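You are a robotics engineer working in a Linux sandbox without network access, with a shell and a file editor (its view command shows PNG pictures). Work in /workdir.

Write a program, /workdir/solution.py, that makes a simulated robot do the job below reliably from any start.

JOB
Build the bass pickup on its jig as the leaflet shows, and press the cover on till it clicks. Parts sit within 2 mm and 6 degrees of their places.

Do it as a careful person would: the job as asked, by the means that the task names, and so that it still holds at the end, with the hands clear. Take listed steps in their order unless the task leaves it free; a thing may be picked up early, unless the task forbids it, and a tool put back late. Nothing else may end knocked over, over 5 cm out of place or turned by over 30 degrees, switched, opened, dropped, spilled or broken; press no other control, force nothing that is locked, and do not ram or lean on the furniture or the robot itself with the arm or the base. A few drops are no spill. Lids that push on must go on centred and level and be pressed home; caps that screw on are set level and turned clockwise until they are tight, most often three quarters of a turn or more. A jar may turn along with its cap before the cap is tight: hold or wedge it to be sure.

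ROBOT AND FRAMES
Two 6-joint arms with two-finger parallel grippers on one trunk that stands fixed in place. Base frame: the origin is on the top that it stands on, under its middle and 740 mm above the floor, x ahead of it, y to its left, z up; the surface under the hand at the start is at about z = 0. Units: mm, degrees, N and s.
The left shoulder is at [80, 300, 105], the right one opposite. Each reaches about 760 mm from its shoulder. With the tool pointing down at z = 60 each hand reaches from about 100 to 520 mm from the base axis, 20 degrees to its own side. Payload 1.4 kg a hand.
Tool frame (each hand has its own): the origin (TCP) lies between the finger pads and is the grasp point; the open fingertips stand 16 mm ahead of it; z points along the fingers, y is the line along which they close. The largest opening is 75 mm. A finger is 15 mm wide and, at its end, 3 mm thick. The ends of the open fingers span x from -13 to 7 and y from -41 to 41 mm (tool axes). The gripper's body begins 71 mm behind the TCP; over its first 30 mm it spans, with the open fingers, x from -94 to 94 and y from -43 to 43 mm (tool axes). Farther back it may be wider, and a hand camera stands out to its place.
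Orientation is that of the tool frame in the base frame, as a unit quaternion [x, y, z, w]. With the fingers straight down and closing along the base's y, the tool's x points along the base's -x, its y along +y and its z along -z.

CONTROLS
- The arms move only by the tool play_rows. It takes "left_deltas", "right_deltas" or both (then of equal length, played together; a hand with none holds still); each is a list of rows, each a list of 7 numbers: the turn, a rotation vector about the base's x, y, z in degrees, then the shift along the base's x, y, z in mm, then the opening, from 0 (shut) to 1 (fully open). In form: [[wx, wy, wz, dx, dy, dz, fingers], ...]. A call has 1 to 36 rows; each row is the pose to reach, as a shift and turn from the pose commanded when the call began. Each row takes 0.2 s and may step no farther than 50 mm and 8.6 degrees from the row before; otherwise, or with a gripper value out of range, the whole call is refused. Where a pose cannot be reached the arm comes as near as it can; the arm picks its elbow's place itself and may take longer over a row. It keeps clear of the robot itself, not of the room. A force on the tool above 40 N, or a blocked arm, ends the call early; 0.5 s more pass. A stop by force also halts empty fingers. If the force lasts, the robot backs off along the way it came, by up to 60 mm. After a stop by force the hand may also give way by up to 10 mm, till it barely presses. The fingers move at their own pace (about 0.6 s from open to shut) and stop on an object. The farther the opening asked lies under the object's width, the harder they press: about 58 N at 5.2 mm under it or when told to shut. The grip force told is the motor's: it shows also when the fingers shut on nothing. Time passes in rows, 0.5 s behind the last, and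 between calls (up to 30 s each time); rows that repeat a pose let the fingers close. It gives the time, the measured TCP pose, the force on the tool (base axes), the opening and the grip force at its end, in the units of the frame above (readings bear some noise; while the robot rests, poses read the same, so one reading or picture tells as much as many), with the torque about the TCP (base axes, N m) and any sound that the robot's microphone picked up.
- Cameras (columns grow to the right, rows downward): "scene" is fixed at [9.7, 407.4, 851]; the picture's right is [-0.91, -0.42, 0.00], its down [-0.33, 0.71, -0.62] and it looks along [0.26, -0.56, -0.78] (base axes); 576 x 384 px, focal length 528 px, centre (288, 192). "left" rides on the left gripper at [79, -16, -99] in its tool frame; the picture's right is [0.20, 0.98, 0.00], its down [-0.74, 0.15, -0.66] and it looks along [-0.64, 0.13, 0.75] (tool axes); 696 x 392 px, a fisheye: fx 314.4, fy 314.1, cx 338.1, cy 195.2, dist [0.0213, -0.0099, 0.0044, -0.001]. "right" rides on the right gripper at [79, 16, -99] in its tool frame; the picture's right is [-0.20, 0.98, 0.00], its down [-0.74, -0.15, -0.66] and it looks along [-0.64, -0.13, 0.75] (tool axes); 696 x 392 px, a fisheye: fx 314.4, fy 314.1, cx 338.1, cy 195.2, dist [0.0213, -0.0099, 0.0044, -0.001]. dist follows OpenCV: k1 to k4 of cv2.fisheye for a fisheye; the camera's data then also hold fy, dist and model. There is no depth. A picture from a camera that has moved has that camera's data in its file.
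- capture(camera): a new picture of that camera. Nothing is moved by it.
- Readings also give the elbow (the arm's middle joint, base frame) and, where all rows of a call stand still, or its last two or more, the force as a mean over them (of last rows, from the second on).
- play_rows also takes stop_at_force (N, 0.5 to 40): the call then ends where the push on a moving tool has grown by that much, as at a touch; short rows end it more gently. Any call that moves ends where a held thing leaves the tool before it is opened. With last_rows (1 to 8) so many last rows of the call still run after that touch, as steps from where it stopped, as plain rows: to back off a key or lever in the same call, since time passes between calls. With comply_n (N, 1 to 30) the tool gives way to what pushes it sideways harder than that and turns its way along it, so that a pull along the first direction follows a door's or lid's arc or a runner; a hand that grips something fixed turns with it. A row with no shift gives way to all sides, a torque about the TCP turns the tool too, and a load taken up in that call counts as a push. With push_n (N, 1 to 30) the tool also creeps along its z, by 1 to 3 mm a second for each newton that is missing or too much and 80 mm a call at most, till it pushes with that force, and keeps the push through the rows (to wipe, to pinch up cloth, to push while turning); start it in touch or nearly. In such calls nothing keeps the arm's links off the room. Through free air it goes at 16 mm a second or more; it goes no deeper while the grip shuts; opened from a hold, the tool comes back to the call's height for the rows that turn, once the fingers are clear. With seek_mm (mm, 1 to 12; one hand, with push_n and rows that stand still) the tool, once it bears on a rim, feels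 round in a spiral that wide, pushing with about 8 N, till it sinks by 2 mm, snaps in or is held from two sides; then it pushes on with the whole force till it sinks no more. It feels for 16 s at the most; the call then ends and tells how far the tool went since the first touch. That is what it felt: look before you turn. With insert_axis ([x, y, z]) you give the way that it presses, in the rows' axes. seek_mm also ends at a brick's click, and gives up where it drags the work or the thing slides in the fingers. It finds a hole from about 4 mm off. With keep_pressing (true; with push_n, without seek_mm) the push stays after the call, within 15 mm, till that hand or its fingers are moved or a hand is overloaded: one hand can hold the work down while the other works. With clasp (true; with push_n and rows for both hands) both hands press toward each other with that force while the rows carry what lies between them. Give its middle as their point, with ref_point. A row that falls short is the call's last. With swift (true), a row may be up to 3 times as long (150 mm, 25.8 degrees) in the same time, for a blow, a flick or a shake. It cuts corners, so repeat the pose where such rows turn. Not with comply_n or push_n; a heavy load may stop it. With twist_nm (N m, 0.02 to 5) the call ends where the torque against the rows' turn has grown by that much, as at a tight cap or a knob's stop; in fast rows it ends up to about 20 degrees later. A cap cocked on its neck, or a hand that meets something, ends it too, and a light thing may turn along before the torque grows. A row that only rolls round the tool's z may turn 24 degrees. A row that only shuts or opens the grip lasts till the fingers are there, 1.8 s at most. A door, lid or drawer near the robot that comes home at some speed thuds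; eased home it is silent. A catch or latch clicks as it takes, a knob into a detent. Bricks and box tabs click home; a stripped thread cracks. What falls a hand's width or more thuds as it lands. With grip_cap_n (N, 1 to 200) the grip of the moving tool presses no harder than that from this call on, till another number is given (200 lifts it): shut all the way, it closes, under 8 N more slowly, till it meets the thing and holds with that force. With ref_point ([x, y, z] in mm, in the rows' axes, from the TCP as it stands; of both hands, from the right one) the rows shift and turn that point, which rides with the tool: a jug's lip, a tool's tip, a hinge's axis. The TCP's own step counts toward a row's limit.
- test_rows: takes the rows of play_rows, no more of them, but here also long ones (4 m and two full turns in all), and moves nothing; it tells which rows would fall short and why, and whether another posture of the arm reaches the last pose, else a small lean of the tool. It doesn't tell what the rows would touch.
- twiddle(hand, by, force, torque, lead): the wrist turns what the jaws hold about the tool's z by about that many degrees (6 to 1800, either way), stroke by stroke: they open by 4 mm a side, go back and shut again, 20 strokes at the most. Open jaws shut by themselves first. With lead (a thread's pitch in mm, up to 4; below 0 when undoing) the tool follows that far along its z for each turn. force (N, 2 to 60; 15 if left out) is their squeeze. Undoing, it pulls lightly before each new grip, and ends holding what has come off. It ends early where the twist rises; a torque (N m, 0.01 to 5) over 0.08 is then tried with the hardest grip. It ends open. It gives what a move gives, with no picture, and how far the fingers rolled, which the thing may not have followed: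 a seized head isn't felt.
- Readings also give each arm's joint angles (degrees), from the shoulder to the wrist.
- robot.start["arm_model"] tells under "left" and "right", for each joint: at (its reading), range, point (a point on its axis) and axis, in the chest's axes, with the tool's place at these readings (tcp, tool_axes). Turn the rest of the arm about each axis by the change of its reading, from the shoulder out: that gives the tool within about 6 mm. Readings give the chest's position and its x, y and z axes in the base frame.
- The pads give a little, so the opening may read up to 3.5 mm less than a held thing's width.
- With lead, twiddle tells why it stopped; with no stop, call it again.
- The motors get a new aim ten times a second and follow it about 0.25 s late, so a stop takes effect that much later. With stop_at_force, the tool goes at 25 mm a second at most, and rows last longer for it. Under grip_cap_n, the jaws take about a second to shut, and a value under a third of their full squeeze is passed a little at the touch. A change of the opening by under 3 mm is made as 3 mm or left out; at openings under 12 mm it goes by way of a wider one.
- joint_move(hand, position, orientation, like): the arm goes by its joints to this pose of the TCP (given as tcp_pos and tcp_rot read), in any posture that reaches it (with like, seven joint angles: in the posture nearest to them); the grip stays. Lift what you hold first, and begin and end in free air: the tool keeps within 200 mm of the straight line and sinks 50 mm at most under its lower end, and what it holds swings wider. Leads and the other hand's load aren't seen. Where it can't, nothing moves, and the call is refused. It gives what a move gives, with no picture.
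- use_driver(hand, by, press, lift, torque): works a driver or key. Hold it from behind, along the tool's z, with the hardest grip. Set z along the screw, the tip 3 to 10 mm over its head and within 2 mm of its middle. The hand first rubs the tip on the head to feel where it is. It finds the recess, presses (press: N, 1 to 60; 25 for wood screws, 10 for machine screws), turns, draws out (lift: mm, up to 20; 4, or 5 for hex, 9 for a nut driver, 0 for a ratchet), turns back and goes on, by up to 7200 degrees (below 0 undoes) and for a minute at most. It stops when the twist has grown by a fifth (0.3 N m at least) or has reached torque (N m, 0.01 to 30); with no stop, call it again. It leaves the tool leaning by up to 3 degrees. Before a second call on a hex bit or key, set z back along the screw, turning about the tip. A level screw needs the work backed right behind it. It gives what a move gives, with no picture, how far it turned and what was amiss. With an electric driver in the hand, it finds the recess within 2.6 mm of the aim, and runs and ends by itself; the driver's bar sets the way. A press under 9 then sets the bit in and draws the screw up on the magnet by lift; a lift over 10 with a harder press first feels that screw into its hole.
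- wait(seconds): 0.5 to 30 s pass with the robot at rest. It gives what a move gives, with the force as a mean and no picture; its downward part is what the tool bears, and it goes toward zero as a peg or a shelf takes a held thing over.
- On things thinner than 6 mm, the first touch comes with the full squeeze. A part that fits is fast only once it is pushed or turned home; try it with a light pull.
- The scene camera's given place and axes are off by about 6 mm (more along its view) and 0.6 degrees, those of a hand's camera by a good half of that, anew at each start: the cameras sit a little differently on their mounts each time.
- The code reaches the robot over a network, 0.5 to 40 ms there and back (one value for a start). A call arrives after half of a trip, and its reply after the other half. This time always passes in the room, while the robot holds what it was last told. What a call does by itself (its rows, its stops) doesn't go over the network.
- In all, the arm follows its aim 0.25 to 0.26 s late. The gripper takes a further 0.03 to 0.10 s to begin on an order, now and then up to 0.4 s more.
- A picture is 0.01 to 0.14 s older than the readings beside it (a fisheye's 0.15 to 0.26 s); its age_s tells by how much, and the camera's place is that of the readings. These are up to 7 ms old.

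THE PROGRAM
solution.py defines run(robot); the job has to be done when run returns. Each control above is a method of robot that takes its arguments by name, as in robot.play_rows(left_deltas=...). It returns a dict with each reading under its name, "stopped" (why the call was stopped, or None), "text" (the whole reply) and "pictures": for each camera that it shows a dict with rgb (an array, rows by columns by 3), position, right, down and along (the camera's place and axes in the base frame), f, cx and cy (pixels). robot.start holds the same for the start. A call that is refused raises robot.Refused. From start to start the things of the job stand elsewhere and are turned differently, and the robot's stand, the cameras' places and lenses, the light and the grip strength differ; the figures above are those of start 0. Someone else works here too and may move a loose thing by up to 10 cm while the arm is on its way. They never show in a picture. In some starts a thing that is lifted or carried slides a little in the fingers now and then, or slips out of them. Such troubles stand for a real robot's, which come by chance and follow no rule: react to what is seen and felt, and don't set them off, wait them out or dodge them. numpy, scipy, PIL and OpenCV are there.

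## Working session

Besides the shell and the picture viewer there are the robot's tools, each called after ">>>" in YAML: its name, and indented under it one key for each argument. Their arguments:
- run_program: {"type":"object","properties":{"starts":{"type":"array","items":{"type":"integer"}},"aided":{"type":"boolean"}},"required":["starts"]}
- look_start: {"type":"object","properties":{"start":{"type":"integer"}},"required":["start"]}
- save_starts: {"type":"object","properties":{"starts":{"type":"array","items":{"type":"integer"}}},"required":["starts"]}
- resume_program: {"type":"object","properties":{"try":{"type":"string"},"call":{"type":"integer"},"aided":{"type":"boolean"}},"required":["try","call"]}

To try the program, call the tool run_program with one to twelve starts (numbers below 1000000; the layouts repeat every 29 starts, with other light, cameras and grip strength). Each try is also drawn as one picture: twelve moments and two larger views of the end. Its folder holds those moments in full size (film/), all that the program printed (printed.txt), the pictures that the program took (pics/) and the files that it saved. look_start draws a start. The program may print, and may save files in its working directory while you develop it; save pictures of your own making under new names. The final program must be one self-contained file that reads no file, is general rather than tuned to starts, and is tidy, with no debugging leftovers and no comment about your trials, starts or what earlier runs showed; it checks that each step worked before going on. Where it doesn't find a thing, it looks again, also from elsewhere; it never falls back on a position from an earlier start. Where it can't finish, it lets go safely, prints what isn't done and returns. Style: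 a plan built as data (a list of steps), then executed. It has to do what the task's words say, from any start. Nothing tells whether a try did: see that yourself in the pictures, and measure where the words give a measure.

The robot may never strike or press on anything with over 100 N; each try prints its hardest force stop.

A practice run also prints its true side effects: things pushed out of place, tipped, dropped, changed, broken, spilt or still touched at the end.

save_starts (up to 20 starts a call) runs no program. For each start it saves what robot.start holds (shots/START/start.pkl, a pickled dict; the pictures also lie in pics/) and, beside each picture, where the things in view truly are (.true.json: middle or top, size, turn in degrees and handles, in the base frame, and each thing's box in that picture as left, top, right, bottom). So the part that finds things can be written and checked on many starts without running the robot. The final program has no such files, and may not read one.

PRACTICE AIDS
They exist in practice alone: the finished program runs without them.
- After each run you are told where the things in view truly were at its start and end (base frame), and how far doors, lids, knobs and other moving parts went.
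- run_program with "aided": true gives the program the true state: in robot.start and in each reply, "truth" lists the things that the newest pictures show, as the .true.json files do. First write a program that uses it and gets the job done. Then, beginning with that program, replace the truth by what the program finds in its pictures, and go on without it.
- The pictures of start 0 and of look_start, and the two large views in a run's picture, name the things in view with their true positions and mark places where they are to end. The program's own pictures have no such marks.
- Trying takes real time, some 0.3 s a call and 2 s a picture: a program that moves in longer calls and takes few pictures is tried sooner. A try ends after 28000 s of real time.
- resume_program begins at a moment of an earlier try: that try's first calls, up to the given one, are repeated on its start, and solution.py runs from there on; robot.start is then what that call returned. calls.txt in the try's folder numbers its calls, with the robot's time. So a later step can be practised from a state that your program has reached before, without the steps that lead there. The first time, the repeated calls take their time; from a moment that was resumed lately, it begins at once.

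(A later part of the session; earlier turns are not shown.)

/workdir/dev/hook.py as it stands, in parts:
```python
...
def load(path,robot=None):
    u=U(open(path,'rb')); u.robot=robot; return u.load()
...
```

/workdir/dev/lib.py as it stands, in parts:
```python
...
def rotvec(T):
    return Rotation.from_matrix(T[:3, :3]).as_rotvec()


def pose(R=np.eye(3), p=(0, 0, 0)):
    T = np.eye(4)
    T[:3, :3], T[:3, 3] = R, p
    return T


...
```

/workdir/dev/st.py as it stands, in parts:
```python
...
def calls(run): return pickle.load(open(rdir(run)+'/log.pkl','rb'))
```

```bash
cd /workdir && cat src/40_filter.py
```

```text
# ---------------------------------------------------------------- what is known, and how well

class Filter:
    """One Gaussian over the errors of all its members. A member has a slot in it and takes corrections by shift()."""

    def __init__(self):
        self.cov, self.members = np.zeros((0, 0)), []

    def join(self, member, cov):
        member.slot = np.arange(len(cov)) + len(self.cov)
        self.cov = block_diag(self.cov, cov)
        self.members.append(member)

    def leave(self, member):
        self.members.remove(member)
        self.cov = np.delete(np.delete(self.cov, member.slot, 0), member.slot, 1)
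        for other in self.members:
            other.slot = other.slot - len(member.slot) * (other.slot[0] > member.slot[0])

    def select(self, slot):
        return np.eye(len(self.cov))[slot]

    def of(self, G):
        return G @ self.cov @ G.T

    def change(self, slot, G, noise):
        """The errors in the slot become G times all errors, plus noise."""
        self.cov[slot] = G @ self.cov
        self.cov[:, slot] = self.cov @ G.T
        self.cov[np.ix_(slot, slot)] += noise

    def loosen(self, slot, noise):
        self.change(slot, self.select(slot), noise)

    def learn(self, G, cov, outcome, information):
        """G times the errors had this covariance; a measurement with this information has put it at the outcome."""
        cross = self.cov @ G.T
        correction = cross @ np.linalg.solve(cov, outcome)
        self.cov -= cross @ information @ np.linalg.solve(np.eye(len(cov)) + cov @ information, cross.T)
        self.cov = (self.cov + self.cov.T) / 2
        for member in self.members:
            member.shift(correction[member.slot])

    def measure(self, G, value, noise):
        cov = self.of(G)
        self.learn(G, cov, cov @ np.linalg.solve(cov + noise, value), np.linalg.inv(noise))


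class Chain:
    """The six joints of an arm as the robot describes them; angles in radians."""
    JOINTS = [0, 1, 3, 4, 5, 6]
    MARGINS = np.array([(5, -5), (5, -5), (24, -5), (3, -3), (5, -5), (7, -7)]) * DEG

    def __init__(self, start, side):
        model = start["arm_model"][side]
        chest = pose(np.transpose(start["chest axes"]), start["chest position"])
        self.at, self.limits = (np.array(model[key])[self.JOINTS] * DEG for key in ("at", "range"))
        self.limits += self.MARGINS
        self.points = apply(chest, np.array(model["point"])[self.JOINTS])
        self.axes = unit(np.array(model["axis"])[self.JOINTS] @ chest[:3, :3].T)
        self.tool = chest @ pose(Rotation.from_matrix(np.transpose(model["tool_axes"])).as_matrix(), model["tcp"])
        self.foot = self.points[0] * (1, 1, 0)

    def forward(self, q):
        """The tool's pose, the joints' twists as columns, and the joints' places."""
        R, t, axes, points = np.eye(3), np.zeros(3), [], []
        for axis, point, angle in zip(self.axes, self.points, q - self.at):
            axes.append(R @ axis)
            points.append(R @ point + t)
            R = R @ rot(axis * angle)
            t = points[-1] - R @ point
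        return pose(R, t) @ self.tool, np.c_[axes, np.cross(points, axes)].T, np.array(points)

    def bearing(self, point):
        return np.arctan2(*(point - self.foot)[1::-1]) / DEG

    def solve(self, T, guess=None):
        """Joint angles for a pose, or None."""
        q = guess
        if q is None:
            q, swing = self.at.copy(), self.bearing(T[:3, 3]) - self.bearing(self.tool[:3, 3])
            q[0] += swing * DEG * np.sign(self.axes[0, 2])
            roll = heading(T @ inv(self.tool)) - swing
            q[5] += ((roll + 180) % 360 - 180) * DEG * np.sign(self.axes[5, 2])
        scale = np.array([200, 200, 200, 1, 1, 1])
        for _ in range(25):
            now, twists, _ = self.forward(q)
            back = inv(now)
            error = twist_of(back @ T) * scale
            if np.linalg.norm(error) < .02:
                return q
            J = scale[:, None] * (adjoint(back) @ twists)
            change = np.linalg.solve(J.T @ J + 10 * np.eye(6), J.T @ error)
            q = q + change * min(1, .4 / np.abs(change).max())
        return None

    def allows(self, q):
        return q is not None and (q > self.limits[:, 0]).all() and (q < self.limits[:, 1]).all()


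class ArmModel:
    """Where an arm's tool and camera truly are, given its readings."""
    STAND, ZERO, SAG, PLAY, HERE, MOUNT = (slice(6 * i, 6 * i + 6) for i in range(6))

    def __init__(self, start, side, known):
        self.side, self.known, self.chain = side, known, Chain(start, side)
        self.errors = np.zeros(36)
        self.errors[self.SAG] = np.array([0, .06, .05, .6, .6, 0]) * DEG    # per N m
        self.errors[self.PLAY] = np.array([.1, .02, .02, .03, .06, .03]) * DEG
        self.unexplained = spread(.1, .35)
        known.join(self, block_diag(spread(.7, 9), np.diag((np.array([1, 1, 1, 2.5, 2.5, 2]) * DEG) ** 2),
                                    np.diag((np.array([.01, .06, .15, .3, .5, .01]) * DEG) ** 2),
                                    np.eye(6) * (.025 * DEG) ** 2, self.unexplained, spread(.45, 3.5)))
        self.q, self.slack, self.read, self.mounts = None, np.zeros(6), None, []
        self.note(start)

    def shift(self, correction):
        self.errors += correction

    def note(self, reply):
        """Takes in the readings of a reply."""
        self.width = reply[self.side + "_grip_width"]
        self.force = np.array(reply[self.side + "_ft_force"])
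        read = pose(Rotation.from_quat(reply[self.side + "_tcp_rot"]).as_matrix(), reply[self.side + "_tcp_pos"])
        if self.read is not None and np.allclose(read, self.read):
            return
        told = np.array(reply[self.side + "_joint angles"])[Chain.JOINTS] * DEG
        q = self.chain.solve(read, told)
        if q is None or np.abs(q - told).max() > 4 * DEG:
            q = told
        if self.read is not None:
            self.slack = np.clip(self.slack + (q - self.q) / np.maximum(self.errors[self.PLAY], .03 * DEG), -1, 1)
            kept = np.exp(-.02 - np.linalg.norm(twist_of(inv(self.read) @ read) * (200, 200, 200, 1, 1, 1)) / 100)
            slot = self.slot[self.HERE]
            self.errors[self.HERE] *= kept
            self.known.change(slot, kept * self.known.select(slot), (1 - kept ** 2) * self.unexplained)
        self.read, self.q = read, q

    def torques(self, q):
        """Gravity's torque on each joint, from rough masses at the elbow, the wrist and the hand."""
        tool, twists, points = self.chain.forward(q)
        total = np.zeros(6)
        for at, kg, joints in ((points[2], .9, 2), (points[3], .7, 3), (points[4], .4, 4),
                               (apply(tool, -100 * UP), .8, 6)):
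            total[:joints] += (np.r_[np.cross(at, -UP), -UP] @ twists)[:joints] * kg * .00981
        return total

    def correction(self, q, slack):
        """What turns the read pose at these joint angles into the true one."""
        e, foot = self.errors, pose(p=self.chain.foot)
        bent = q + e[self.ZERO] + e[self.SAG] * self.torques(q) - e[self.PLAY] * slack
        return foot @ step_of(e[self.STAND]) @ inv(foot) @ self.chain.forward(bent)[0] @ inv(self.chain.forward(q)[0])

    @property
    def tool(self):
        return self.correction(self.q, self.slack) @ self.read @ step_of(self.errors[self.HERE])

    @property
    def mount(self):
        nominal = self.mounts[0] @ step_of(np.mean([twist_of(inv(self.mounts[0]) @ m) for m in self.mounts], 0))
        return nominal @ step_of(self.errors[self.MOUNT])

    @property
    def camera(self):
        return self.tool @ self.mount

    def reading_for(self, T, guess=None):
        """The reading and its joint angles, or None for these, when the tool truly is at T."""
        T = T @ inv(step_of(self.errors[self.HERE]))
        read = inv(self.correction(self.q, 0)) @ T
        for _ in range(3):
            guess = self.chain.solve(read, guess)
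            if guess is None:
                break
            read = inv(self.correction(guess, self.slack)) @ T
        return read, guess

    def tool_errors(self):
        """The tool's twist in its own frame as a linear function of the filter's errors."""
        into = adjoint(inv(self.tool))
        joints = into @ self.chain.forward(self.q)[1]
        G = np.hstack([into @ adjoint(pose(p=self.chain.foot)), joints, joints * self.torques(self.q),
                       -joints * self.slack, np.eye(6), np.zeros((6, 6))])
        return G @ self.known.select(self.slot)

    def mount_errors(self):
        return self.known.select(self.slot[self.MOUNT])
```

```bash
cd /workdir && cat src/70_builder.py
```

```text
# ---------------------------------------------------------------- choosing how to hold and where to put

class Seat:
    """Where a part is to go: a place on a base thing, or on the mat. It may sit there in any of the twin poses."""

    def __init__(self, kind, base, place, twins=None):
        self.kind, self.base, self.place = kind, base, place
        self.entry, self.rest = (kind.entry, kind.rest) if base else (2, 0)
        self.twins = twins or [flat(yaw=yaw) for yaw in range(0, 360, 20 if kind is POLE else 180)]

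    def at(self, height=0., aside=(0, 0)):
        return (self.base.T if self.base else np.eye(4)) @ self.place @ flat(*aside, height)


@dataclass
class Grasp:
    hand: Hand
    grip: np.ndarray    # the tool's pose in the thing's frame
    opening: float
    goal: np.ndarray    # the tool's pose at the seat


def pinch(x, tip, yaw, pitch, roll=0):
    """The tool's pose with the lowest corner of the fingertips at this height. Below zero they pitch off the camera."""
    lean = rot((roll * DEG, 0, 0)) @ rot((0, pitch * DEG, 0))
    return flat(x, 0, tip + 7 * abs(np.sin(pitch * DEG)), yaw) @ pose(lean) @ DOWN @ pose(p=-TIP)


class Planner:
    def __init__(self, bench, hands):
        self.bench, self.hands = bench, hands
        self.setbacks = []    # the tool's poses in grasps that came to nothing

    def nearest_hand(self, point):
        return min(self.hands, key=lambda hand: hand.distance(point))

    def grips(self, thing, hand, seat):
        """Tool poses in the thing's frame that could hold it, each with a cost and as they are once it hangs square."""
        kind, (_, width, height) = thing.kind, thing.shape.size
        if thing.lying:
            for yaw, pitch in itertools.product((0, 180), (-46, -40, 30, 0, -20)):
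                yield abs(pitch) / 10, *[inv(LYING) @ pinch(0, .5, yaw, pitch)] * 2
        elif kind is POLE:
            outward = hand.chain.bearing(thing.middle) - heading(thing.T)
            for turn, pitch in itertools.product(range(-100, 101, 20), (0, -10, -20, -30, -38, -45, 15, 30)):
                yield abs(pitch), *[pinch(0, kind.tip, outward + turn, pitch)] * 2
        else:
            shifts = (0,) if kind is BAR and seat.base else (0, -12, 12, -24, 24, -32, 32)
            rolls = [roll for roll in (0, -7, 7, -13, 13) if kind.tip + width * abs(roll) * DEG <= .7 * height]
            for yaw, pitch in itertools.product((90, -90), (0, -10, -20)) if kind is BAR and not seat.base else ():
                yield 20 + abs(pitch), *[pinch(0, kind.tip, yaw, pitch)] * 2
            for yaw, pitch, x, roll in itertools.product((0, 180), (0, -10, -20, -30, 12), shifts, rolls):
                tip = kind.tip + width / 2 * abs(np.sin(roll * DEG))
                yield abs(pitch) + abs(x) + 3 * abs(roll), pinch(x, tip, yaw, pitch, roll), pinch(x, tip, yaw, pitch)

    def twins(self, thing, hand, held, seat):
        """The twin poses in which the hand can set down a part that it holds at this pose, each with the tool's pose."""
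        options = [(twin, seat.at(seat.rest) @ twin @ inv(held)) for twin in seat.twins]
        for twin, low in sorted(options, key=lambda option: abs(hand.twist(option[1]))):
            high = raised(low, seat.entry + 6 - seat.rest)
            if low[2, 2] < -.55 and abs(hand.twist(low)) < 125 and hand.reaches(high) and hand.reaches(low):
                if self.bench.clearance(low, thing.breadth(held) + 6, thing) > 1:
                    yield twin, low

    def cost(self, thing, hand, tool):
        """Is infinite for a wrist that is turned too far, and for a grasp like two that came to nothing."""
        alike = sum(np.linalg.norm(twist_of(inv(T) @ tool) * (60, 60, 60, 1, 1, 1)) < 16 for T in self.setbacks)
        if alike > 1 or abs(hand.twist(tool)) > 125:
            return np.inf
        return hand.distance(thing.middle) / 40 + (hand.twist(tool) / 35) ** 2 + 20 * alike

    def grasps(self, thing, seat):
        """The grasps that bring the thing to the seat: the handiest first, and last those with little room."""
        options = [(cost + self.cost(thing, hand, thing.T @ grip), hand, grip, square)
                   for hand in self.hands if max(hand.distance(thing.middle), hand.distance(seat.at()[:3, 3])) < 625
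                   for cost, grip, square in self.grips(thing, hand, seat)]
        narrow = []
        for cost, hand, grip, square in sorted(options, key=lambda option: option[0]):
            tool = thing.T @ grip
            if not (cost < np.inf and hand.reaches(raised(tool, 12)) and hand.reaches(tool)):
                continue
            openings = np.minimum(thing.breadth(inv(square)) + (13, 7), OPEN)
            room, opening = max((self.bench.clearance(tool, w, thing), w) for w in openings)
            for _, goal in itertools.islice(self.twins(thing, hand, inv(square), seat), int(room > .5)):
                if room < 3:
                    narrow.append((room, Grasp(hand, grip, opening, goal)))
                else:
                    yield Grasp(hand, grip, opening, goal)
        yield from (grasp for _, grasp in sorted(narrow, key=lambda option: -option[0]))

    def spots(self, thing, start):
        """Some free seats on the mat that suit both the hand that has to fetch the thing and the one that builds."""
        radius = max(thing.shape.size[0] / 2 + 18, 34)
        hands = [thing.holder or self.nearest_hand(start), self.nearest_hand(self.bench.all(JIG)[0].middle)]
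        places = self.bench.ground.open_places(radius)
        for other in self.bench.things:
            if other is not thing and not other.holder:
                places = places[cdist(places[:, :2], other.points[::3, :2]).min(1) > radius]
        reach = cdist(places, [hand.chain.foot for hand in hands])
        cost = np.abs(reach - 300).max(1) + .2 * np.linalg.norm(places - start, axis=1)
        for _ in range(4):
            if np.isfinite(cost).any():
                place = places[cost.argmin()]
                cost[np.linalg.norm(places - place, axis=1) < 45] = np.inf
                yield flat(*place, np.mean([hand.chain.bearing(place) for hand in hands]))

    def resting_places(self, thing, start):
        """Seats on the mat for a thing that is now at the start; a pole piece stands there if it can.

        One that lay is let go with a slight lean, from which it rights itself, as the hand can't pitch far enough.
        """
        spots = list(self.spots(thing, start))
        if thing.kind is not POLE:
            return [Seat(thing.kind, None, spot) for spot in spots]
        standing = [flat(yaw=yaw) @ pose(rot((0, lean * DEG, 0))) @ end
                    for yaw in range(0, 360, 20) for end in (np.eye(4), UPENDED) for lean in (-10, 10) * thing.lying or (0,)]
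        lying = [flat(yaw=yaw) @ LYING for yaw in (0, 180)]
        return [Seat(POLE, None, spot, twins) for twins in (standing, lying) for spot in spots]


# ---------------------------------------------------------------- doing the job

# Where to look from: the distance and outward bearing from the arm's foot, the fingers' pitch and the wrist's turn.
VIEWS = [(170, bearing, 20, 0) for bearing in (-10, -45, -78)] + \
        [(330, bearing, 0, 0) for bearing in (-75, -50, -25, 0, 25, 50)] + [(170, 70, 20, 0), (170, 30, 20, 0)]
MORE_VIEWS = [(250, bearing, 18, 0) for bearing in range(-80, 61, 28)] + \
             [(radius, bearing, 0, turn) for radius in (200, 400) for bearing in range(-60, 41, 33) for turn in (-75, 75)]
PARKED = (190, 50, 0, 0)
HIGH = 122    # the tool's height for passing over unknown things
ATTEMPTS = 12


class Builder:
    def __init__(self, robot):
        self.robot, self.bench, self.hands = robot, Bench(Filter()), []
        for side in ("left", "right"):
            self.hands.append(Hand(robot, side, self.bench, self.hands))
        self.planner = Planner(self.bench, self.hands)
        self.work = {}              # the jig and the parts built so far, by name
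        self.clue = np.zeros(3)     # where something was last taken or lost

    # ---- looking

    def look(self, hand):
        view = View(self.robot.capture(camera=hand.side)["pictures"][hand.side])
        hand.mounts.append(inv(hand.read) @ view.given)
        if hand.calibrations < 2 and hand.width > OPEN - 5:
            hand.calibrations += self.bench.calibrate(hand, view)
        self.bench.review(hand, view)
        self.bench.discover(hand, view)
        if len(hand.mounts) > 2:
            self.bench.ground.note(view, hand.camera, [t for t in self.bench.things if t.hits > 1 and not t.holder])
        return view

    def viewpoint(self, hand, radius, bearing, pitch, turn):
        foot = hand.chain.foot
        return hand.within_reach(flat(*foot, bearing * np.sign(foot[1])) @ pinch(radius, HIGH - TIP[2], turn, pitch))

    def look_from(self, hand, T, height=HIGH):
        hand.opening = OPEN
        hand.travel(T, HIGH if hand.parked else height)
        hand.parked = False
        self.look(hand)

    def is_free(self, hand, T):
        """Whether the open hand can go to T without meeting anything."""
        if self.bench.clearance(T, OPEN) < 3 or not hand.reaches(T):
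            return False
        self.park(but=hand)
        return hand.gets_to(T)

    def overlook(self, hand, place):
        """Looks at a place from above, if the hand gets there."""
        over = flat(*place[:2], 0, hand.chain.bearing(place))
        for back, turn, pitch in itertools.product((10, 50, -30), (0, -45, 45, -90, 90), (0, -20)):
            T = hand.within_reach(over @ flat(yaw=turn) @ pinch(-back, 75, 0, pitch))
            if self.is_free(hand, T):
                return self.look_from(hand, T, self.cruise(hand))

    def park(self, but=None):
        for hand in self.hands:
            if hand is not but and not hand.parked:
                hand.opening = OPEN
                hand.travel(self.viewpoint(hand, *PARKED), HIGH)
                hand.parked = True

    def found(self, kind):
        """The things of a kind that have been seen twice and aren't built in. Without one, takes second looks."""
        for _ in range(kind.count + 1):
            things = [t for t in self.bench.all(kind) if not t.built]
            if not things or max(t.hits for t in things) > 1:
                return [t for t in things if t.hits > 1]
            self.overlook(self.planner.nearest_hand(things[0].middle), things[0].middle)
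            if things[0].hits < 2:
                self.bench.dismiss(things[0])
        return []

    def search(self, kind):
        """Looks round till it has found things of a kind, first near the clue."""
        def remoteness(option):
            return np.linalg.norm((apply(option[1], (-50, 0, 0)) - self.clue)[:2]) + 100 * option[0].parked
        things = self.found(kind)
        views = [] if things else [(hand, self.viewpoint(hand, *v)) for hand in self.hands for v in MORE_VIEWS + VIEWS]
        for hand, T in sorted(views, key=remoteness):
            if not things and self.is_free(hand, T):
                self.look_from(hand, T)
                things = self.found(kind)
        if not things:
            raise Failure(f"no {kind.name} is to be seen")
        return things

    def confirm(self, thing, hand, close):
        """Makes sure that the thing that the hand goes for is there. Close by, the fingers may hide much of it."""
        view = self.look(hand)
        doubtful = thing.seen is False and thing.fit.share < .4 if close else not thing.seen
        if thing in self.bench.things and doubtful:
            self.bench.forget(thing)
            self.bench.discover(hand, view)
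        if thing not in self.bench.things:
            if thing.hits < 4:
                self.bench.dismiss(thing)
            raise Mishap(f"the {thing.kind.name} isn't where it was")

    # ---- moving parts

    def cruise(self, hand):
        """The height of the tool at which it and its load pass over the known things."""
        held = self.bench.held(hand)
        tallest = max(t.points[:, 2].max() for t in self.bench.things if not t.holder)
        return max(tallest, 30) + 22 + max(TIP[2], held.T[2, 3] if held else 0)

    def holds(self, thing, hand):
        held = thing.T if thing.holder else inv(hand.tool) @ thing.T
        return abs(hand.width + 1 - thing.breadth(held)) < 3

    def choose_grasp(self, thing, seat):
        for grasp in itertools.islice(self.planner.grasps(thing, seat), 40):
            self.park(but=grasp.hand)
            if grasp.hand.gets_to(thing.T @ grasp.grip) and grasp.hand.gets_to(grasp.goal):
                return grasp
        return None

    def choose_twin(self, thing, seat):
        twins = self.planner.twins(thing, thing.holder, thing.T, seat)
        return next((twin for twin, goal in twins if thing.holder.gets_to(goal)), None)

    def move(self, thing, seat):
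        """Takes the thing to the seat. Gives the hand and the twin pose, or None if there is no way to hold it."""
        grasp = self.choose_grasp(thing, seat)
        if not grasp:
            return None
        self.planner.setbacks.append(thing.T @ grasp.grip)
        self.take(thing, grasp)
        twin = self.choose_twin(thing, seat)
        if twin is None:
            raise Mishap(f"the {thing.kind.name} can't be set down as it is held")
        self.put(thing, seat, twin)
        self.planner.setbacks.pop()
        return grasp.hand, twin

    def take(self, thing, grasp):
        def tool(height=0.):
            return raised(thing.T @ grasp.grip, height)
        hand, self.clue = grasp.hand, thing.middle
        hand.sounds.clear()
        above = thing.points[:, 2].max() - apply(tool(), TIP)[2] + 8
        hand.opening = min(grasp.opening + 25, OPEN)
        hand.travel(hand.within_reach(tool(above + 22)), HIGH if hand.parked else self.cruise(hand))
        hand.parked = False
        self.confirm(thing, hand, close=False)
        hand.opening = grasp.opening
        hand.settle(hand.within_reach(tool(above)), 1.5, 5, pace=10)
        hand.settle(hand.within_reach(tool(above - 6)), 1, 3)
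        hand.follow([hand.nudge(tool(1))], pace=8)
        hand.settle(tool(), .8, 4)
        self.confirm(thing, hand, close=True)
        if hand.miss(tool()) > 1.5 and not hand.settle(tool(), 2.5, 3):
            raise Mishap(f"the fingers don't get round the {thing.kind.name}")
        if thing.kind is PLATE:
            hand.follow([raised(hand.aim, -3)])
        hand.grip(0, grip_cap_n=thing.kind.force)
        if not self.holds(thing, hand):
            hand.grip(grasp.opening)
            self.bench.forget(thing)
            raise Mishap(f"the fingers have missed the {thing.kind.name}")
        self.bench.attach(thing, hand)
        hand.go(hand.within_reach(raised(hand.tool, 25)), pace=8)
        self.inspect(thing, hand)

    def inspect(self, thing, hand):
        """Makes sure that the thing is still in the fingers, and sees how it lies there."""
        if not self.holds(thing, hand):
            raise Mishap(f"the {thing.kind.name} has slipped out")
        self.look(hand)

    def lower(self, thing, seat, twin, aside, till, free_lag):
        """Lowers the held thing in line with its seat, down to a height or till it bears. Gives the height reached."""
        hand = thing.holder
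        for step in range(40):
            height = (inv(seat.at()) @ hand.tool @ thing.T @ inv(twin))[2, 3]
            if height < till or hand.lag > free_lag + 8:
                break
            if height > seat.entry - 1:
                goal = seat.at(height, aside) @ twin @ inv(thing.T)
                astray = hand.miss(goal, thing.shape.size[0] / 2 + 15) > .6 + .03 * step
                down = 2.5 if height > seat.entry + 5 else .3 if astray and height < seat.entry + 2.5 else 1.5
                hand.follow([raised(hand.nudge(goal, .6), -down)], pace=2)
            else:
                hand.follow([raised(hand.aim, -3.5)], pace=1.5)
        return height

    def put(self, thing, seat, twin):
        """Carries the held thing to the seat, lowers it in and lets go."""
        def tool(height, aside=(0, 0)):
            return seat.at(height, aside) @ twin @ inv(thing.T)
        hand = thing.holder
        hand.travel(hand.within_reach(tool(seat.entry + 19)), self.cruise(hand))
        self.inspect(thing, hand)
        for aside in np.array([(0, 0), (0, 0), (1, 0), (-1, 0), (0, 1), (0, -1)]):
            hand.follow([hand.nudge(hand.within_reach(tool(seat.entry + 10, aside)))], pace=5)
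            if seat.base:
                self.lower(thing, seat, twin, aside, seat.entry + 6, hand.lag)
                self.inspect(thing, hand)
            free_lag = hand.lag
            height = self.lower(thing, seat, twin, aside, seat.rest - 3, free_lag)
            if seat.base and thing.kind is not POLE and (height > seat.rest + 1.5 or thing.kind is BAR):
                hand.wiggle(3.5)
                height = self.lower(thing, seat, twin, aside, seat.rest - 3, free_lag + 2)
            if height < seat.rest + 2.5 or not seat.base:
                break
            if thing.kind is POLE and abs(height - seat.entry) < 4:
                self.bench.touch(thing, seat.base, seat.entry - height)
            hand.go(hand.within_reach(tool(seat.entry + 16)), pace=5)
        else:
            raise Mishap(f"the {thing.kind.name} doesn't go in")
        hand.follow([raised(hand.aim, 6)])
        hand.grip(min(thing.breadth(thing.T) + 6, OPEN))
        self.bench.detach(thing)
        self.clue = thing.middle
        hand.go(hand.within_reach(raised(hand.tool, thing.shape.size[2] - thing.kind.tip + 14)), pace=8)
        if not seat.base:
            if thing.kind is POLE:
                self.bench.forget(thing)
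            self.overlook(hand, self.clue)

    def set_aside(self, things):
        """Moves one of the things to a handy, free place."""
        if not any(self.move(t, seat) for t in things for seat in self.planner.resting_places(t, t.middle)):
            self.bench.forget(things[0])
            raise Mishap(f"no hand gets at the {things[0].kind.name}")

    def put_away(self, thing):
        for seat in self.planner.resting_places(thing, self.clue):
            twin = self.choose_twin(thing, seat)
            if twin is not None:
                return self.put(thing, seat, twin)
        raise Failure(f"there is no place for the {thing.kind.name}")

    def recover(self):
        """Empties the hands after a mishap and has a look at the place."""
        for hand in self.hands:
            thing = self.bench.held(hand)
            if thing:
                self.clue = apply(hand.tool, thing.middle)
                if self.holds(thing, hand):
                    self.put_away(thing)
                    continue
                self.bench.forget(thing)
            if not hand.parked:
                self.overlook(hand, self.clue)

    def press(self, hand, T, limit, until=None):
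        """Presses down on a place with the shut fingertips, up to a force or until a sound is heard."""
        tool = hand.within_reach(raised(flat(*T[:3, 3], hand.chain.bearing(T[:3, 3])) @ pinch(0, 0, 0, 0), 8))
        hand.opening = 0
        hand.travel(hand.within_reach(raised(tool, 10)), self.cruise(hand))
        hand.settle(tool, 1.2)
        free = hand.force[2]
        for _ in range(30):
            level = raised(tool, hand.tool[2, 3] - tool[2, 3])
            hand.follow([raised(hand.nudge(level, .5), -5)], pace=2)
            if hand.force[2] - free > limit or np.linalg.norm(hand.force) > 36 or until and until():
                break
        hand.go(hand.within_reach(raised(tool, 12)), pace=10)

    def seated(self, thing, seat, hand, twin):
        """Whether a part that was just let go sits in its seat."""
        for again in (False, True):
            if thing.kind is POLE:
                self.bench.tie(thing, seat.base, seat.place @ twin, spread(.3, (.2, .2, 2)))
            if again:
                self.overlook(hand, seat.at()[:3, 3])
            view = self.look(hand)
            if thing.kind is POLE:
                thing.seen = self.bench.track(thing, hand, view)
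            off = twist_of(inv(seat.at() @ twin) @ thing.T)
            height, lean = (4.2, 6) if thing.kind is COVER else (1.5, 2.5)
            high = off[5] > height
            if thing.seen and not high and np.hypot(*off[3:5]) < 1.5 and np.linalg.norm(off[:3]) < lean * DEG:
                return True
            if thing.seen and high and not again and thing.kind is POLE:
                self.press(hand, raised(thing.T, thing.shape.size[2]), 15)
        return False

    # ---- the steps: each gives True once it is done, and is called again till then

    def survey(self):
        for hand in self.hands:
            self.look(hand)
            for view in VIEWS:
                T = self.viewpoint(hand, *view)
                if all(abs(T[1, 3] - jig.middle[1]) < 430 for jig in self.bench.all(JIG)):
                    self.look_from(hand, T)
            self.park()
        self.bench.ground.find_walls(self.robot.start["left_tcp_pos"][0] + 20)
        self.work["jig"] = self.search(JIG)[0]
        return True

    def clear_jig(self):
        jig = self.work["jig"]
        on_jig = [t for t in self.bench.things if t.loose and gap(t.points * (1, 1, 0), jig.solids[:1]) < 1]
        if all(t.kind is PLATE for t in on_jig):
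            return True
        self.set_aside(sorted(on_jig, key=lambda t: t.kind is PLATE))

    def fit(self, name, kind, base, place):
        seat = Seat(kind, self.work[base], place)
        things = sorted(self.search(kind), key=lambda t: np.linalg.norm(t.middle - seat.at()[:3, 3]))
        for thing in things:
            outcome = not thing.lying and self.move(thing, seat)
            if outcome:
                thing.built = True
                thing.built = self.seated(thing, seat, *outcome)
                if not thing.built:
                    raise Mishap(f"the {name} doesn't sit right")
                self.work[name] = thing
                return True
        self.set_aside(things)

    def snap(self, name):
        def heard():
            return any("snap" in sound or "click" in sound for sound in hand.sounds)
        cover = self.work[name]
        hand = self.planner.nearest_hand(cover.middle)
        self.park(but=hand)
        hand.travel(hand.within_reach(raised(hand.tool, 1)), HIGH if hand.parked else 0)
        hand.parked = False
        self.press(hand, raised(cover.T, cover.shape.size[2]), 40, heard)
        if not heard():
            raise Mishap("the cover doesn't click")
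        return True

    def retire(self):
        self.park()
        return True

    def carry_out(self, action, arguments):
        troubled = False
        for _ in range(ATTEMPTS):
            try:
                if troubled:
                    self.recover()
                troubled = False
                if getattr(self, action)(*arguments):
                    return
            except Mishap as mishap:
                troubled = True
                print(f"Trying again: {mishap}.")
        raise Failure("it didn't work in several attempts")

    def let_go(self):
        """Sets down what is held, as well as it can be done, and takes the hands away."""
        for action in (self.recover, self.park):
            with contextlib.suppress(Mishap, Failure):
                action()


def make_plan():
    """The steps of the leaflet: what each is for, the Builder's method and its arguments."""
    coils = {"first coil": 15, "second coil": -15}
    poles = itertools.product(coils, (-28.5, -9.5, 9.5, 28.5))
    return [
        ("find the jig and the parts", "survey", ()),
        ("clear the jig", "clear_jig", ()),
        ("set the base plate on the jig's pins", "fit", ("base plate", PLATE, "jig", flat(z=20.2))),
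        ("lay the bar between the studs", "fit", ("bar", BAR, "base plate", flat(z=2.3))),
        *((f"set the {name} on its posts", "fit", (name, COIL, "base plate", flat(0, y, 9.1)))
          for name, y in coils.items()),
        *((f"put in pole piece {n}", "fit", (f"pole piece {n}", POLE, coil, flat(x, 0, -6.4)))
          for n, (coil, x) in enumerate(poles, 1)),
        ("set the cover on", "fit", ("cover", COVER, "base plate", flat(z=2.3))),
        ("press the cover till it clicks", "snap", ("cover",)),
        ("take the hands clear", "retire", ()),
    ]


def run(robot):
    builder, plan = Builder(robot), make_plan()
    for index, (_, action, arguments) in enumerate(plan):
        try:
            builder.carry_out(action, arguments)
        except Failure as failure:
            builder.let_go()
            print(f"Stopped, as {failure}. Not done: {'; '.join(step[0] for step in plan[index:])}.")
            return
    print("The pickup is built and its cover has clicked.")
```

```bash
cd /workdir && cat dev/st.py dev/hook.py dev/rep.py && ls runs | tail -30
```

```text
import sys,gzip,io,glob; sys.path.insert(0,'/workdir/dev')
from hook import *
def rdir(run):
    run=str(run).split('_'); return glob.glob(f'/workdir/runs/{int(run[0]):03d}_start{run[1] if len(run)>1 else "*"}')[0]
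def state(run,n):
    """the builder as it was before the look at call n, and that shot"""
    s=pickle.load(gzip.open(f'{rdir(run)}/s{n:03d}.pkl')); u=U(io.BytesIO(s['state'])); u.robot=None
    b=Builder.__new__(Builder); b.__dict__.update(u.load()); s['hand']=next(h for h in b.hands if h.side==s['side'])
    b.bench.__dict__.setdefault('mistakes',[]); g=b.bench.ground; g.__dict__.setdefault('wall',0*g.depth); b.planner.__dict__.setdefault('setbacks',[]); [h.__dict__.setdefault('ground',g) for h in b.hands]
    class R:
        def capture(self,camera): return {'pictures':{camera:s['pic']}}
    b.robot=R(); return b,s
def calls(run): return pickle.load(open(rdir(run)+'/log.pkl','rb'))
# development wrapper: logs, drawn views and checkpoints round the real program
import sys,pickle,os,time,re,traceback
from viz import *
import lib
class Rec:
    def __init__(s,r): s.r=r; s.start=r.start; s.Refused=r.Refused; s.log=[]; s.last={}
    def __getattr__(s,n):
        def f(**kw):
            r=s.last=getattr(s.r,n)(**kw); s.log.append((n,kw,{k:v for k,v in r.items() if k not in('pictures','truth')}))
            if r.get('heard') or r.get('stopped'): note('  HEARD',r.get('heard'),'STOP',r.get('stopped'),[round(np.linalg.norm(r[h+'_ft_force']),1) for h in('left','right')])
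            for k in r:
                if 'out of reach' in k: note('  SHORT',str(r[k])[:90])
                if 'fall short' in k: note('  TEST',len(kw.get('left_deltas') or kw['right_deltas']),str(r[k])[:90])
            return r
        return f
LOG=None; CUR=None
def note(*a):
    global LOG
    LOG=LOG or open('dev.txt','w'); print(CUR.n if CUR else 0,*a,file=LOG,flush=True)
def err(A,B):
    t=twist_of(inv(A)@B); return np.r_[t[3:],t[:3]/DEG].round(1)
class P(pickle.Pickler):
    def persistent_id(s,o): return ('kind',o.name) if isinstance(o,Kind) else ('shape',next((k.name for k in KINDS if k.shape is o),None)) if isinstance(o,Shape) else ('robot',0) if isinstance(o,Rec) else ('none',0) if isinstance(o,Fit) else None
class U(pickle.Unpickler):
    def persistent_load(s,p):
        k=next((k for k in KINDS if k.name==p[1]),None); return {'kind':k,'shape':k and k.shape,'robot':s.robot,'none':None}[p[0]]
def load(path,robot=None):
    u=U(open(path,'rb')); u.robot=robot; return u.load()
class X(Builder):
    base=0; step=0; truth=None
    def save(s,name):
        d={k:v for k,v in s.__dict__.items() if k not in('shots',)}; d['base']=s.n; P(open(name+'.pkl','wb')).dump(d)
    @property
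    def n(s): return s.base+len(s.robot.log)
    def look(s,h):
        t0=time.process_time(); before=set(s.bench.things); import io; b=io.BytesIO(); P(b).dump({k:v for k,v in s.__dict__.items() if k!='shots'})
        v=super().look(h); r=s.robot.last; s.truth=r.get('truth'); p=r['pictures'][h.side]
        fits=[t for t in s.bench.things if t.fit is not None and t.fit.view is v]
        cv2.imwrite(f'v{s.n:03d}.jpg',draw(p['rgb'],[t.fit for t in fits],2,text=f'{s.n}')[...,::-1],[1,88])
        import gzip; pickle.dump(dict(n=s.n,pic=p,side=h.side,truth=s.truth,state=b.getvalue()),gzip.open(f's{s.n:03d}.pkl','wb',1))
        one=lambda t:f"{t.kind.name[:4]}@{t.middle[0]:.0f},{t.middle[1]:.0f},{t.middle[2]:.0f}"+(f"t{tilt(t.T):.0f}" if tilt(t.T)>2 else '')
        note(f'  look {h.side[0]} {time.process_time()-t0:.1f}s',' '.join(f"{'*' if t.holder else ''}{t.kind.name[:2]}{t.fit.share*100:.0f}{'' if t.seen else '!' if t.seen is False else '?'}" for t in fits),*['+'+one(t) for t in s.bench.things if t not in before],*['-'+one(t) for t in before if t not in s.bench.things])
        return v
    def true(s,kind,near):
        L=[t for t in s.truth or [] if kind.name[-4:] in t['name'] and 'leaf' not in t['name'] and 'bridge' not in t['name']]
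        return [(t['centre'],t['yaw'],t['tilt']) for t in sorted(L,key=lambda t:np.linalg.norm(t['centre']-near))[:1]]
    def take(s,t,g):
        note(f'TAKE {t.kind.name} {t.middle.round()} t{tilt(t.T):.0f} {g.hand.side} r{g.hand.distance(t.middle):.0f} grip',g.grip[:3,3].round(),(rotvec(g.grip@DOWN)/DEG).round(),g.opening)
        super().take(t,g); note('  held w',g.hand.width,err(inv(g.grip),t.T))
    def lower(s,t,seat,twin,aside,till,*a):
        h=t.holder; tr=[]; f=h.follow
        def follow(*a,**k): f(*a,**k); tr.append(np.r_[(inv(seat.at())@h.tool@t.T@inv(twin))[:3,3],h.lag])
        h.follow=follow
        try: z=super().lower(t,seat,twin,aside,till,*a)
        finally: del h.follow
        note('  lower',aside,' '.join('%.1f,%.1f,%.1f/%.0f'%tuple(x) for x in tr),'F',h.force[2]); return z
    def put(s,t,seat,twin):
        note('PUT',t.kind.name,'on',seat.base.kind.name if seat.base else seat.at()[:2,3]); return super().put(t,seat,twin)
    def seated(s,t,seat,h,twin):
        ok=super().seated(t,seat,h,twin); note('  SEATED' if ok else '  NOT SEATED',t.seen,t.fit and round(t.fit.share,2),err(seat.at()@twin,t.T),s.true(t.kind,t.middle)); return ok
    def recover(s): note('RECOVER'); super().recover()
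    def carry_out(s,action,args):
        s.save(f'c{s.n}'); note('STEP',s.step,action,args[:1],f't{s.robot.log[-1][2].get("time") if s.robot.log else 0}'); super().carry_out(action,args); s.step+=1
        if action=='survey': note(describe(s.bench))
def dev_run(robot,ck=None,stop=99):
    global CUR
    robot=Rec(robot); x=X(robot) if not ck else X.__new__(X)
    if ck: x.__dict__.update(load(ck,robot))
    CUR=x; plan=make_plan()[x.step:stop]; t0=time.time()
    def pr(*a): note('PRINT',*a); print(x.n,*[str(v)[:110] for v in a])
    lib.print=pr; lib.Builder=lambda r:x; lib.make_plan=lambda:plan
    try: lib.run(robot)
    finally: pickle.dump(robot.log,open('log.pkl','wb')); note('END',round(time.time()-t0),'s real')
# rep.py run [starts]: a few lines a try
import sys,glob,re
for d in sorted(glob.glob(f'/workdir/runs/{int(sys.argv[1]):03d}_start*')):
    if len(sys.argv)>2 and d.split('start')[1] not in sys.argv[2:]: continue
    out=''; short=0
    for l in open(d+'/dev.txt'):
        w=l.split(); n,k=w[0],w[1]
        if k=='STEP': out+=f' [{n}]' if w[2] in('1','2','6','14') else ''
        elif k=='TAKE':
            m=re.search(r'TAKE (\w+).*\] t(\d+) (\w)\w+ r(\d+)',l); out+=f' {m[1][:2]}{m[3].upper()}{m[4]}'+(f't{m[2]}' if int(m[2])>3 else '')
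        elif k=='PUT' and '[' in l: out+='~'
        elif k=='SEATED': out+='+'
        elif k=='SHORT': short+=1; out+='' if out.endswith('^') else '^'
        elif k=='PRINT' and 'Trying' in l: out+=f' <{n} '+re.sub(r'the |\(stopped in row \d+ \(\w+ hand\): ','',l.split('again: ')[1].strip())[:44]+'>'
        elif k=='HEARD' and w[2]!='None': out+=f' {w[2]}@'+str(max(map(float,re.findall(r'float64\(([\d.]+)',l))))
        elif k=='PRINT': out+=' DONE' if 'clicked' in l else ' STOPPED'
        elif k=='END': out+=f' {n}c {w[2]}s'
    print(d[14:],out if len(out)<700 else out[:560]+' ... '+out[-120:])
011_start32
012_start32
013_start3
014_start1
014_start11
014_start4
015_start11
015_start17
015_start2
015_start20
015_start6
015_start8
016_start17
017_start11
017_start17
017_start2
017_start20
017_start6
017_start8
018_start2
019_start0
019_start10
019_start12
019_start17
019_start20
019_start3
019_start4
019_start5
019_start7
019_start9
```

```bash
cd /workdir && cat > tmp/aim.py <<'E'
import sys; sys.path.insert(0,'dev')
from st import *
import glob
# all fall-short events: cumulative aim vs read before and after
for d in sorted(glob.glob('runs/01[5-9]_start*')):
    try: L=pickle.load(open(d+'/log.pkl','rb'))
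    except Exception as e: continue
    for i,(n,kw,r) in enumerate(L):
        for k in r:
            if 'out of reach' in k: print(d[5:],i+1,n,len(kw.get('left_deltas') or kw.get('right_deltas')),k[:30],'|',str(r[k])[:230])
E
python3 tmp/aim.py | cut -c1-330 | head -50
```

```text
015_start17 187 play_rows 3 left hand out of reach, approa | row 2 (row 2: the arm would meet the robot's body; short by 4.0 mm and 0.0 degrees)
015_start17 285 play_rows 15 left hand out of reach, approa | row 13 (row 13: the arm would meet the robot's body; short by 14.0 mm and 3.0 degrees)
015_start17 287 play_rows 6 left hand out of reach, approa | row 2 (row 2: the arm would meet the robot's body; short by 9.0 mm and 2.0 degrees)
015_start17 288 play_rows 4 left hand out of reach, approa | row 1 (row 1: the arm would meet the robot's body; short by 25.0 mm and 6.0 degrees)
015_start17 289 play_rows 4 left hand out of reach, approa | row 1 (row 1: the arm would meet the robot's body; short by 19.0 mm and 5.0 degrees)
015_start17 290 play_rows 3 left hand out of reach, approa | row 1 (row 1: the arm would meet the robot's body; short by 20.0 mm and 5.0 degrees)
015_start17 291 play_rows 6 left hand out of reach, approa | row 2 (row 2: the arm would meet the robot's body; short by 12.0 mm and 3.0 degrees)
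015_start17 292 play_rows 4 left hand out of reach, approa | row 1 (row 1: the arm would meet the robot's body; short by 25.0 mm and 6.0 degrees)
015_start17 293 play_rows 4 left hand out of reach, approa | row 1 (row 1: the arm would meet the robot's body; short by 19.0 mm and 5.0 degrees)
015_start17 294 play_rows 3 left hand out of reach, approa | row 1 (row 1: the arm would meet the robot's body; short by 20.0 mm and 5.0 degrees)
015_start17 295 play_rows 6 left hand out of reach, approa | row 2 (row 2: the arm would meet the robot's body; short by 13.0 mm and 3.0 degrees)
015_start17 296 play_rows 4 left hand out of reach, approa | row 1 (row 1: the arm would meet the robot's body; short by 26.0 mm and 6.0 degrees)
015_start17 297 play_rows 4 left hand out of reach, approa | row 1 (row 1: the arm would meet the robot's body; short by 19.0 mm and 5.0 degrees)
015_start17 298 play_rows 3 left hand out of reach, approa | row 1 (row 1: the arm would meet the robot's body; short by 20.0 mm and 5.0 degrees)
015_start17 299 play_rows 6 left hand out of reach, approa | row 2 (row 2: the arm would meet the robot's body; short by 13.0 mm and 3.0 degrees)
015_start17 300 play_rows 4 left hand out of reach, approa | row 1 (row 1: the arm would meet the robot's body; short by 26.0 mm and 6.0 degrees)
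015_start17 301 play_rows 4 left hand out of reach, approa | row 1 (row 1: the arm would meet the robot's body; short by 19.0 mm and 5.0 degrees)
015_start17 302 play_rows 3 left hand out of reach, approa | row 1 (row 1: the arm would meet the robot's body; short by 19.0 mm and 5.0 degrees)
015_start17 303 play_rows 6 left hand out of reach, approa | row 2 (row 2: the arm would meet the robot's body; short by 13.0 mm and 3.0 degrees)
015_start17 304 play_rows 4 left hand out of reach, approa | row 1 (row 1: the arm would meet the robot's body; short by 26.0 mm and 6.0 degrees)
015_start17 305 play_rows 4 left hand out of reach, approa | row 1 (row 1: the arm would meet the robot's body; short by 19.0 mm and 5.0 degrees)
015_start17 306 play_rows 3 left hand out of reach, approa | row 1 (row 1: the arm would meet the robot's body; short by 19.0 mm and 5.0 degrees)
015_start17 307 play_rows 6 left hand out of reach, approa | row 2 (row 2: the arm would meet the robot's body; short by 13.0 mm and 3.0 degrees)
015_start17 308 play_rows 4 left hand out of reach, approa | row 1 (row 1: the arm would meet the robot's body; short by 26.0 mm and 6.0 degrees)
015_start17 309 play_rows 4 left hand out of reach, approa | row 1 (row 1: the arm would meet the robot's body; short by 19.0 mm and 5.0 degrees)
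015_start17 310 play_rows 3 left hand out of reach, approa | row 1 (row 1: the arm would meet the robot's body; short by 19.0 mm and 5.0 degrees)
015_start17 311 play_rows 6 left hand out of reach, approa | row 2 (row 2: the arm would meet the robot's body; short by 13.0 mm and 3.0 degrees)
015_start17 312 play_rows 4 left hand out of reach, approa | row 1 (row 1: the arm would meet the robot's body; short by 26.0 mm and 6.0 degrees)
015_start17 313 play_rows 4 left hand out of reach, approa | row 1 (row 1: the arm would meet the robot's body; short by 19.0 mm and 5.0 degrees)
015_start17 314 play_rows 3 left hand out of reach, approa | row 1 (row 1: the arm would meet the robot's body; short by 19.0 mm and 5.0 degrees)
015_start17 315 play_rows 6 left hand out of reach, approa | row 2 (row 2: the arm would meet the robot's body; short by 13.0 mm and 3.0 degrees)
015_start17 316 play_rows 4 left hand out of reach, approa | row 1 (row 1: the arm would meet the robot's body; short by 25.0 mm and 6.0 degrees)
015_start17 317 play_rows 4 left hand out of reach, approa | row 1 (row 1: the arm would meet the robot's body; short by 20.0 mm and 5.0 degrees)
015_start17 318 play_rows 3 left hand out of reach, approa | row 1 (row 1: the arm would meet the robot's body; short by 19.0 mm and 5.0 degrees)
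015_start17 319 play_rows 6 left hand out of reach, approa | row 2 (row 2: the arm would meet the robot's body; short by 12.0 mm and 3.0 degrees)
015_start17 320 play_rows 4 left hand out of reach, approa | row 1 (row 1: the arm would meet the robot's body; short by 26.0 mm and 6.0 degrees)
015_start17 321 play_rows 4 left hand out of reach, approa | row 1 (row 1: the arm would meet the robot's body; short by 19.0 mm and 5.0 degrees)
015_start17 322 play_rows 3 left hand out of reach, approa | row 1 (row 1: the arm would meet the robot's body; short by 19.0 mm and 5.0 degrees)
015_start17 323 play_rows 6 left hand out of reach, approa | row 2 (row 2: the arm would meet the robot's body; short by 13.0 mm and 3.0 degrees)
015_start17 324 play_rows 4 left hand out of reach, approa | row 1 (row 1: the arm would meet the robot's body; short by 26.0 mm and 6.0 degrees)
015_start17 325 play_rows 4 left hand out of reach, approa | row 1 (row 1: the arm would meet the robot's body; short by 19.0 mm and 5.0 degrees)
015_start17 326 play_rows 3 left hand out of reach, approa | row 1 (row 1: the arm would meet the robot's body; short by 19.0 mm and 5.0 degrees)
015_start17 327 play_rows 6 left hand out of reach, approa | row 2 (row 2: the arm would meet the robot's body; short by 13.0 mm and 3.0 degrees)
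015_start17 328 play_rows 4 left hand out of reach, approa | row 1 (row 1: the arm would meet the robot's body; short by 26.0 mm and 6.0 degrees)
015_start17 329 play_rows 4 left hand out of reach, approa | row 1 (row 1: the arm would meet the robot's body; short by 19.0 mm and 5.0 degrees)
015_start17 330 play_rows 3 left hand out of reach, approa | row 1 (row 1: the arm would meet the robot's body; short by 19.0 mm and 5.0 degrees)
015_start2 506 play_rows 9 right hand out of reach, appro | row 4 (row 4: joint 4 at its end (1 is at the shoulder); short by 34.0 mm and 2.0 degrees)
015_start20 448 play_rows 4 left hand out of reach, approa | row 3 (row 3: the arm would meet the robot's body; short by 6.0 mm and 0.0 degrees)
015_start8 287 play_rows 3 left hand out of reach, approa | row 1 (row 1: the arm would meet the robot's body; short by 4.0 mm and 0.0 degrees)
015_start8 288 play_rows 3 left hand out of reach, approa | row 1 (row 1: the arm would meet the robot's body; short by 8.0 mm and 0.0 degrees)Traceback (most recent call last):
  File "/workdir/tmp/aim.py", line 10, in <module>
    if 'out of reach' in k: print(d[5:],i+1,n,len(kw.get('left_deltas') or kw.get('right_deltas')),k[:30],'|',str(r[k])[:230])
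                            ~~~~~^^^^^^^^^^^^^^^^^^^^^^^^^^^^^^^^^^^^^^^^^^^^^^^^^^^^^^^^^^^^^^^^^^^^^^^^^^^^^^^^^^^^^^^^^^^^^
BrokenPipeError: [Errno 32] Broken pipe
```

```bash
cd /workdir && cat > tmp/aim.py <<'E'
import sys; sys.path.insert(0,'dev')
from st import *
def trace(run,side,lo,hi):
    L=calls(run); aim=None; prev=None
    for i,(n,kw,r) in enumerate(L):
        if side+'_tcp_pos' not in r: continue
        read=pose(Rotation.from_quat(r[side+'_tcp_rot']).as_matrix(),r[side+'_tcp_pos'])
        if aim is None: aim=read
        if n=='play_rows' and side+'_deltas' in kw:
            rows=kw[side+'_deltas']; row=np.array(rows[-1]); 
            aim=pose(rot(row[:3]*DEG)@aim[:3,:3],aim[:3,3]+row[3:6])
            sh=[str(r[k])[:140] for k in r if 'out of reach' in k]
            if lo<=i+1<=hi: print(i+1,len(rows),'d',row[3:6].round(),'read',read[:3,3].round(),'aim-read',(aim-read)[:3,3].round(),(rotvec(aim@inv(read))/DEG).round(),np.round(r[side+'_joint angles']).astype(int)[[0,1,3,4,5,6]],*sh)
trace(sys.argv[1],sys.argv[2],int(sys.argv[3]),int(sys.argv[4]))
E
python3 tmp/aim.py 19_0 left 466 492; python3 - <<'E'
import sys; sys.path.insert(0,'/workdir/dev')
from st import *
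s=pickle.load(open('/workdir/shots/0/start.pkl','rb')); print(s['arm_model']['left']['range'])
E
```

```text
466 2 d [-1.  1. -0.] read [337. -58.  72.] aim-read [-168.  -14.   13.] [16.  5. -9.] [ 54  52  41  82  89 -17]
467 2 d [-1.  1. -0.] read [338. -59.  72.] aim-read [-170.  -12.   13.] [ 17.   5. -10.] [ 53  52  41  82  89 -17]
468 2 d [-1.  2. -0.] read [337. -58.  72.] aim-read [-171.  -11.   12.] [ 17.   5. -10.] [ 53  52  41  82  89 -17]
469 2 d [-1.  1. -0.] read [336. -58.  72.] aim-read [-170.  -10.   11.] [17.  6. -9.] [ 54  52  41  82  89 -17]
470 2 d [-0.  1. -0.] read [337. -57.  72.] aim-read [-171.  -10.   12.] [ 17.   6. -10.] [ 53  52  41  83  89 -17]
471 2 d [-0.  1. -0.] read [338. -59.  72.] aim-read [-173.   -8.   11.] [ 18.   6. -10.] [ 54  52  41  82  89 -17]
472 2 d [-1.  1. -0.] read [336. -57.  72.] aim-read [-172.   -8.   11.] [ 18.   6. -10.] [ 54  52  41  83  89 -17]
473 2 d [-0.  0. -2.] read [335. -54.  62.] aim-read [-172.  -11.   19.] [ 16.   5. -10.] [ 53  53  42  83  89 -17]
474 4 d [ 0.  0. -4.] read [334. -55.  61.] aim-read [-171.  -10.   16.] [ 16.   5. -10.] [ 54  53  42  82  89 -17]
475 4 d [ 0.  0. -4.] read [334. -54.  59.] aim-read [-171.  -10.   15.] [ 17.   6. -10.] [ 54  52  44  81  89 -17]
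476 4 d [ 0.  0. -4.] read [334. -54.  58.] aim-read [-171.  -10.   12.] [ 17.   6. -10.] [ 54  52  44  81  89 -17]
477 4 d [ 0.  0. -4.] read [334. -54.  58.] aim-read [-171.  -10.    9.] [ 17.   6. -10.] [ 54  52  45  81  89 -17]
478 4 d [ 0.  0. -4.] read [334. -55.  58.] aim-read [-171.  -10.    6.] [ 17.   6. -10.] [ 54  51  46  80  89 -17]
479 2 d [0. 0. 6.] read [334. -54.  58.] aim-read [-170.  -10.   11.] [ 17.   6. -10.] [ 54  51  46  80  89 -17]
480 3 d [0. 0. 0.] read [336. -57.  59.] aim-read [-173.   -8.   11.] [ 18.   6. -10.] [ 54  51  45  79  89 -17] row 1 (row 1: the arm can't take that pose from this posture; short by 0.0 mm and 7.0 degrees)
481 4 d [-0.  1. 23.] read [322. -38.  72.] aim-read [-159.  -26.   21.] [18.  6. -9.] [ 54  38  65  69  89 -17]
483 31 d [-147.  519.   43.] read [175. 482. 118.] aim-read [-159.  -27.   18.] [-14.  12.  -9.] [-56  -8 113  70  90  -6]
[[-148.0, 173.0], [-88.0, 118.0], [0.0, 0.0], [2.0, 175.0], [-88.0, 88.0], [2.0, 178.0], [-118.0, 118.0]]
```

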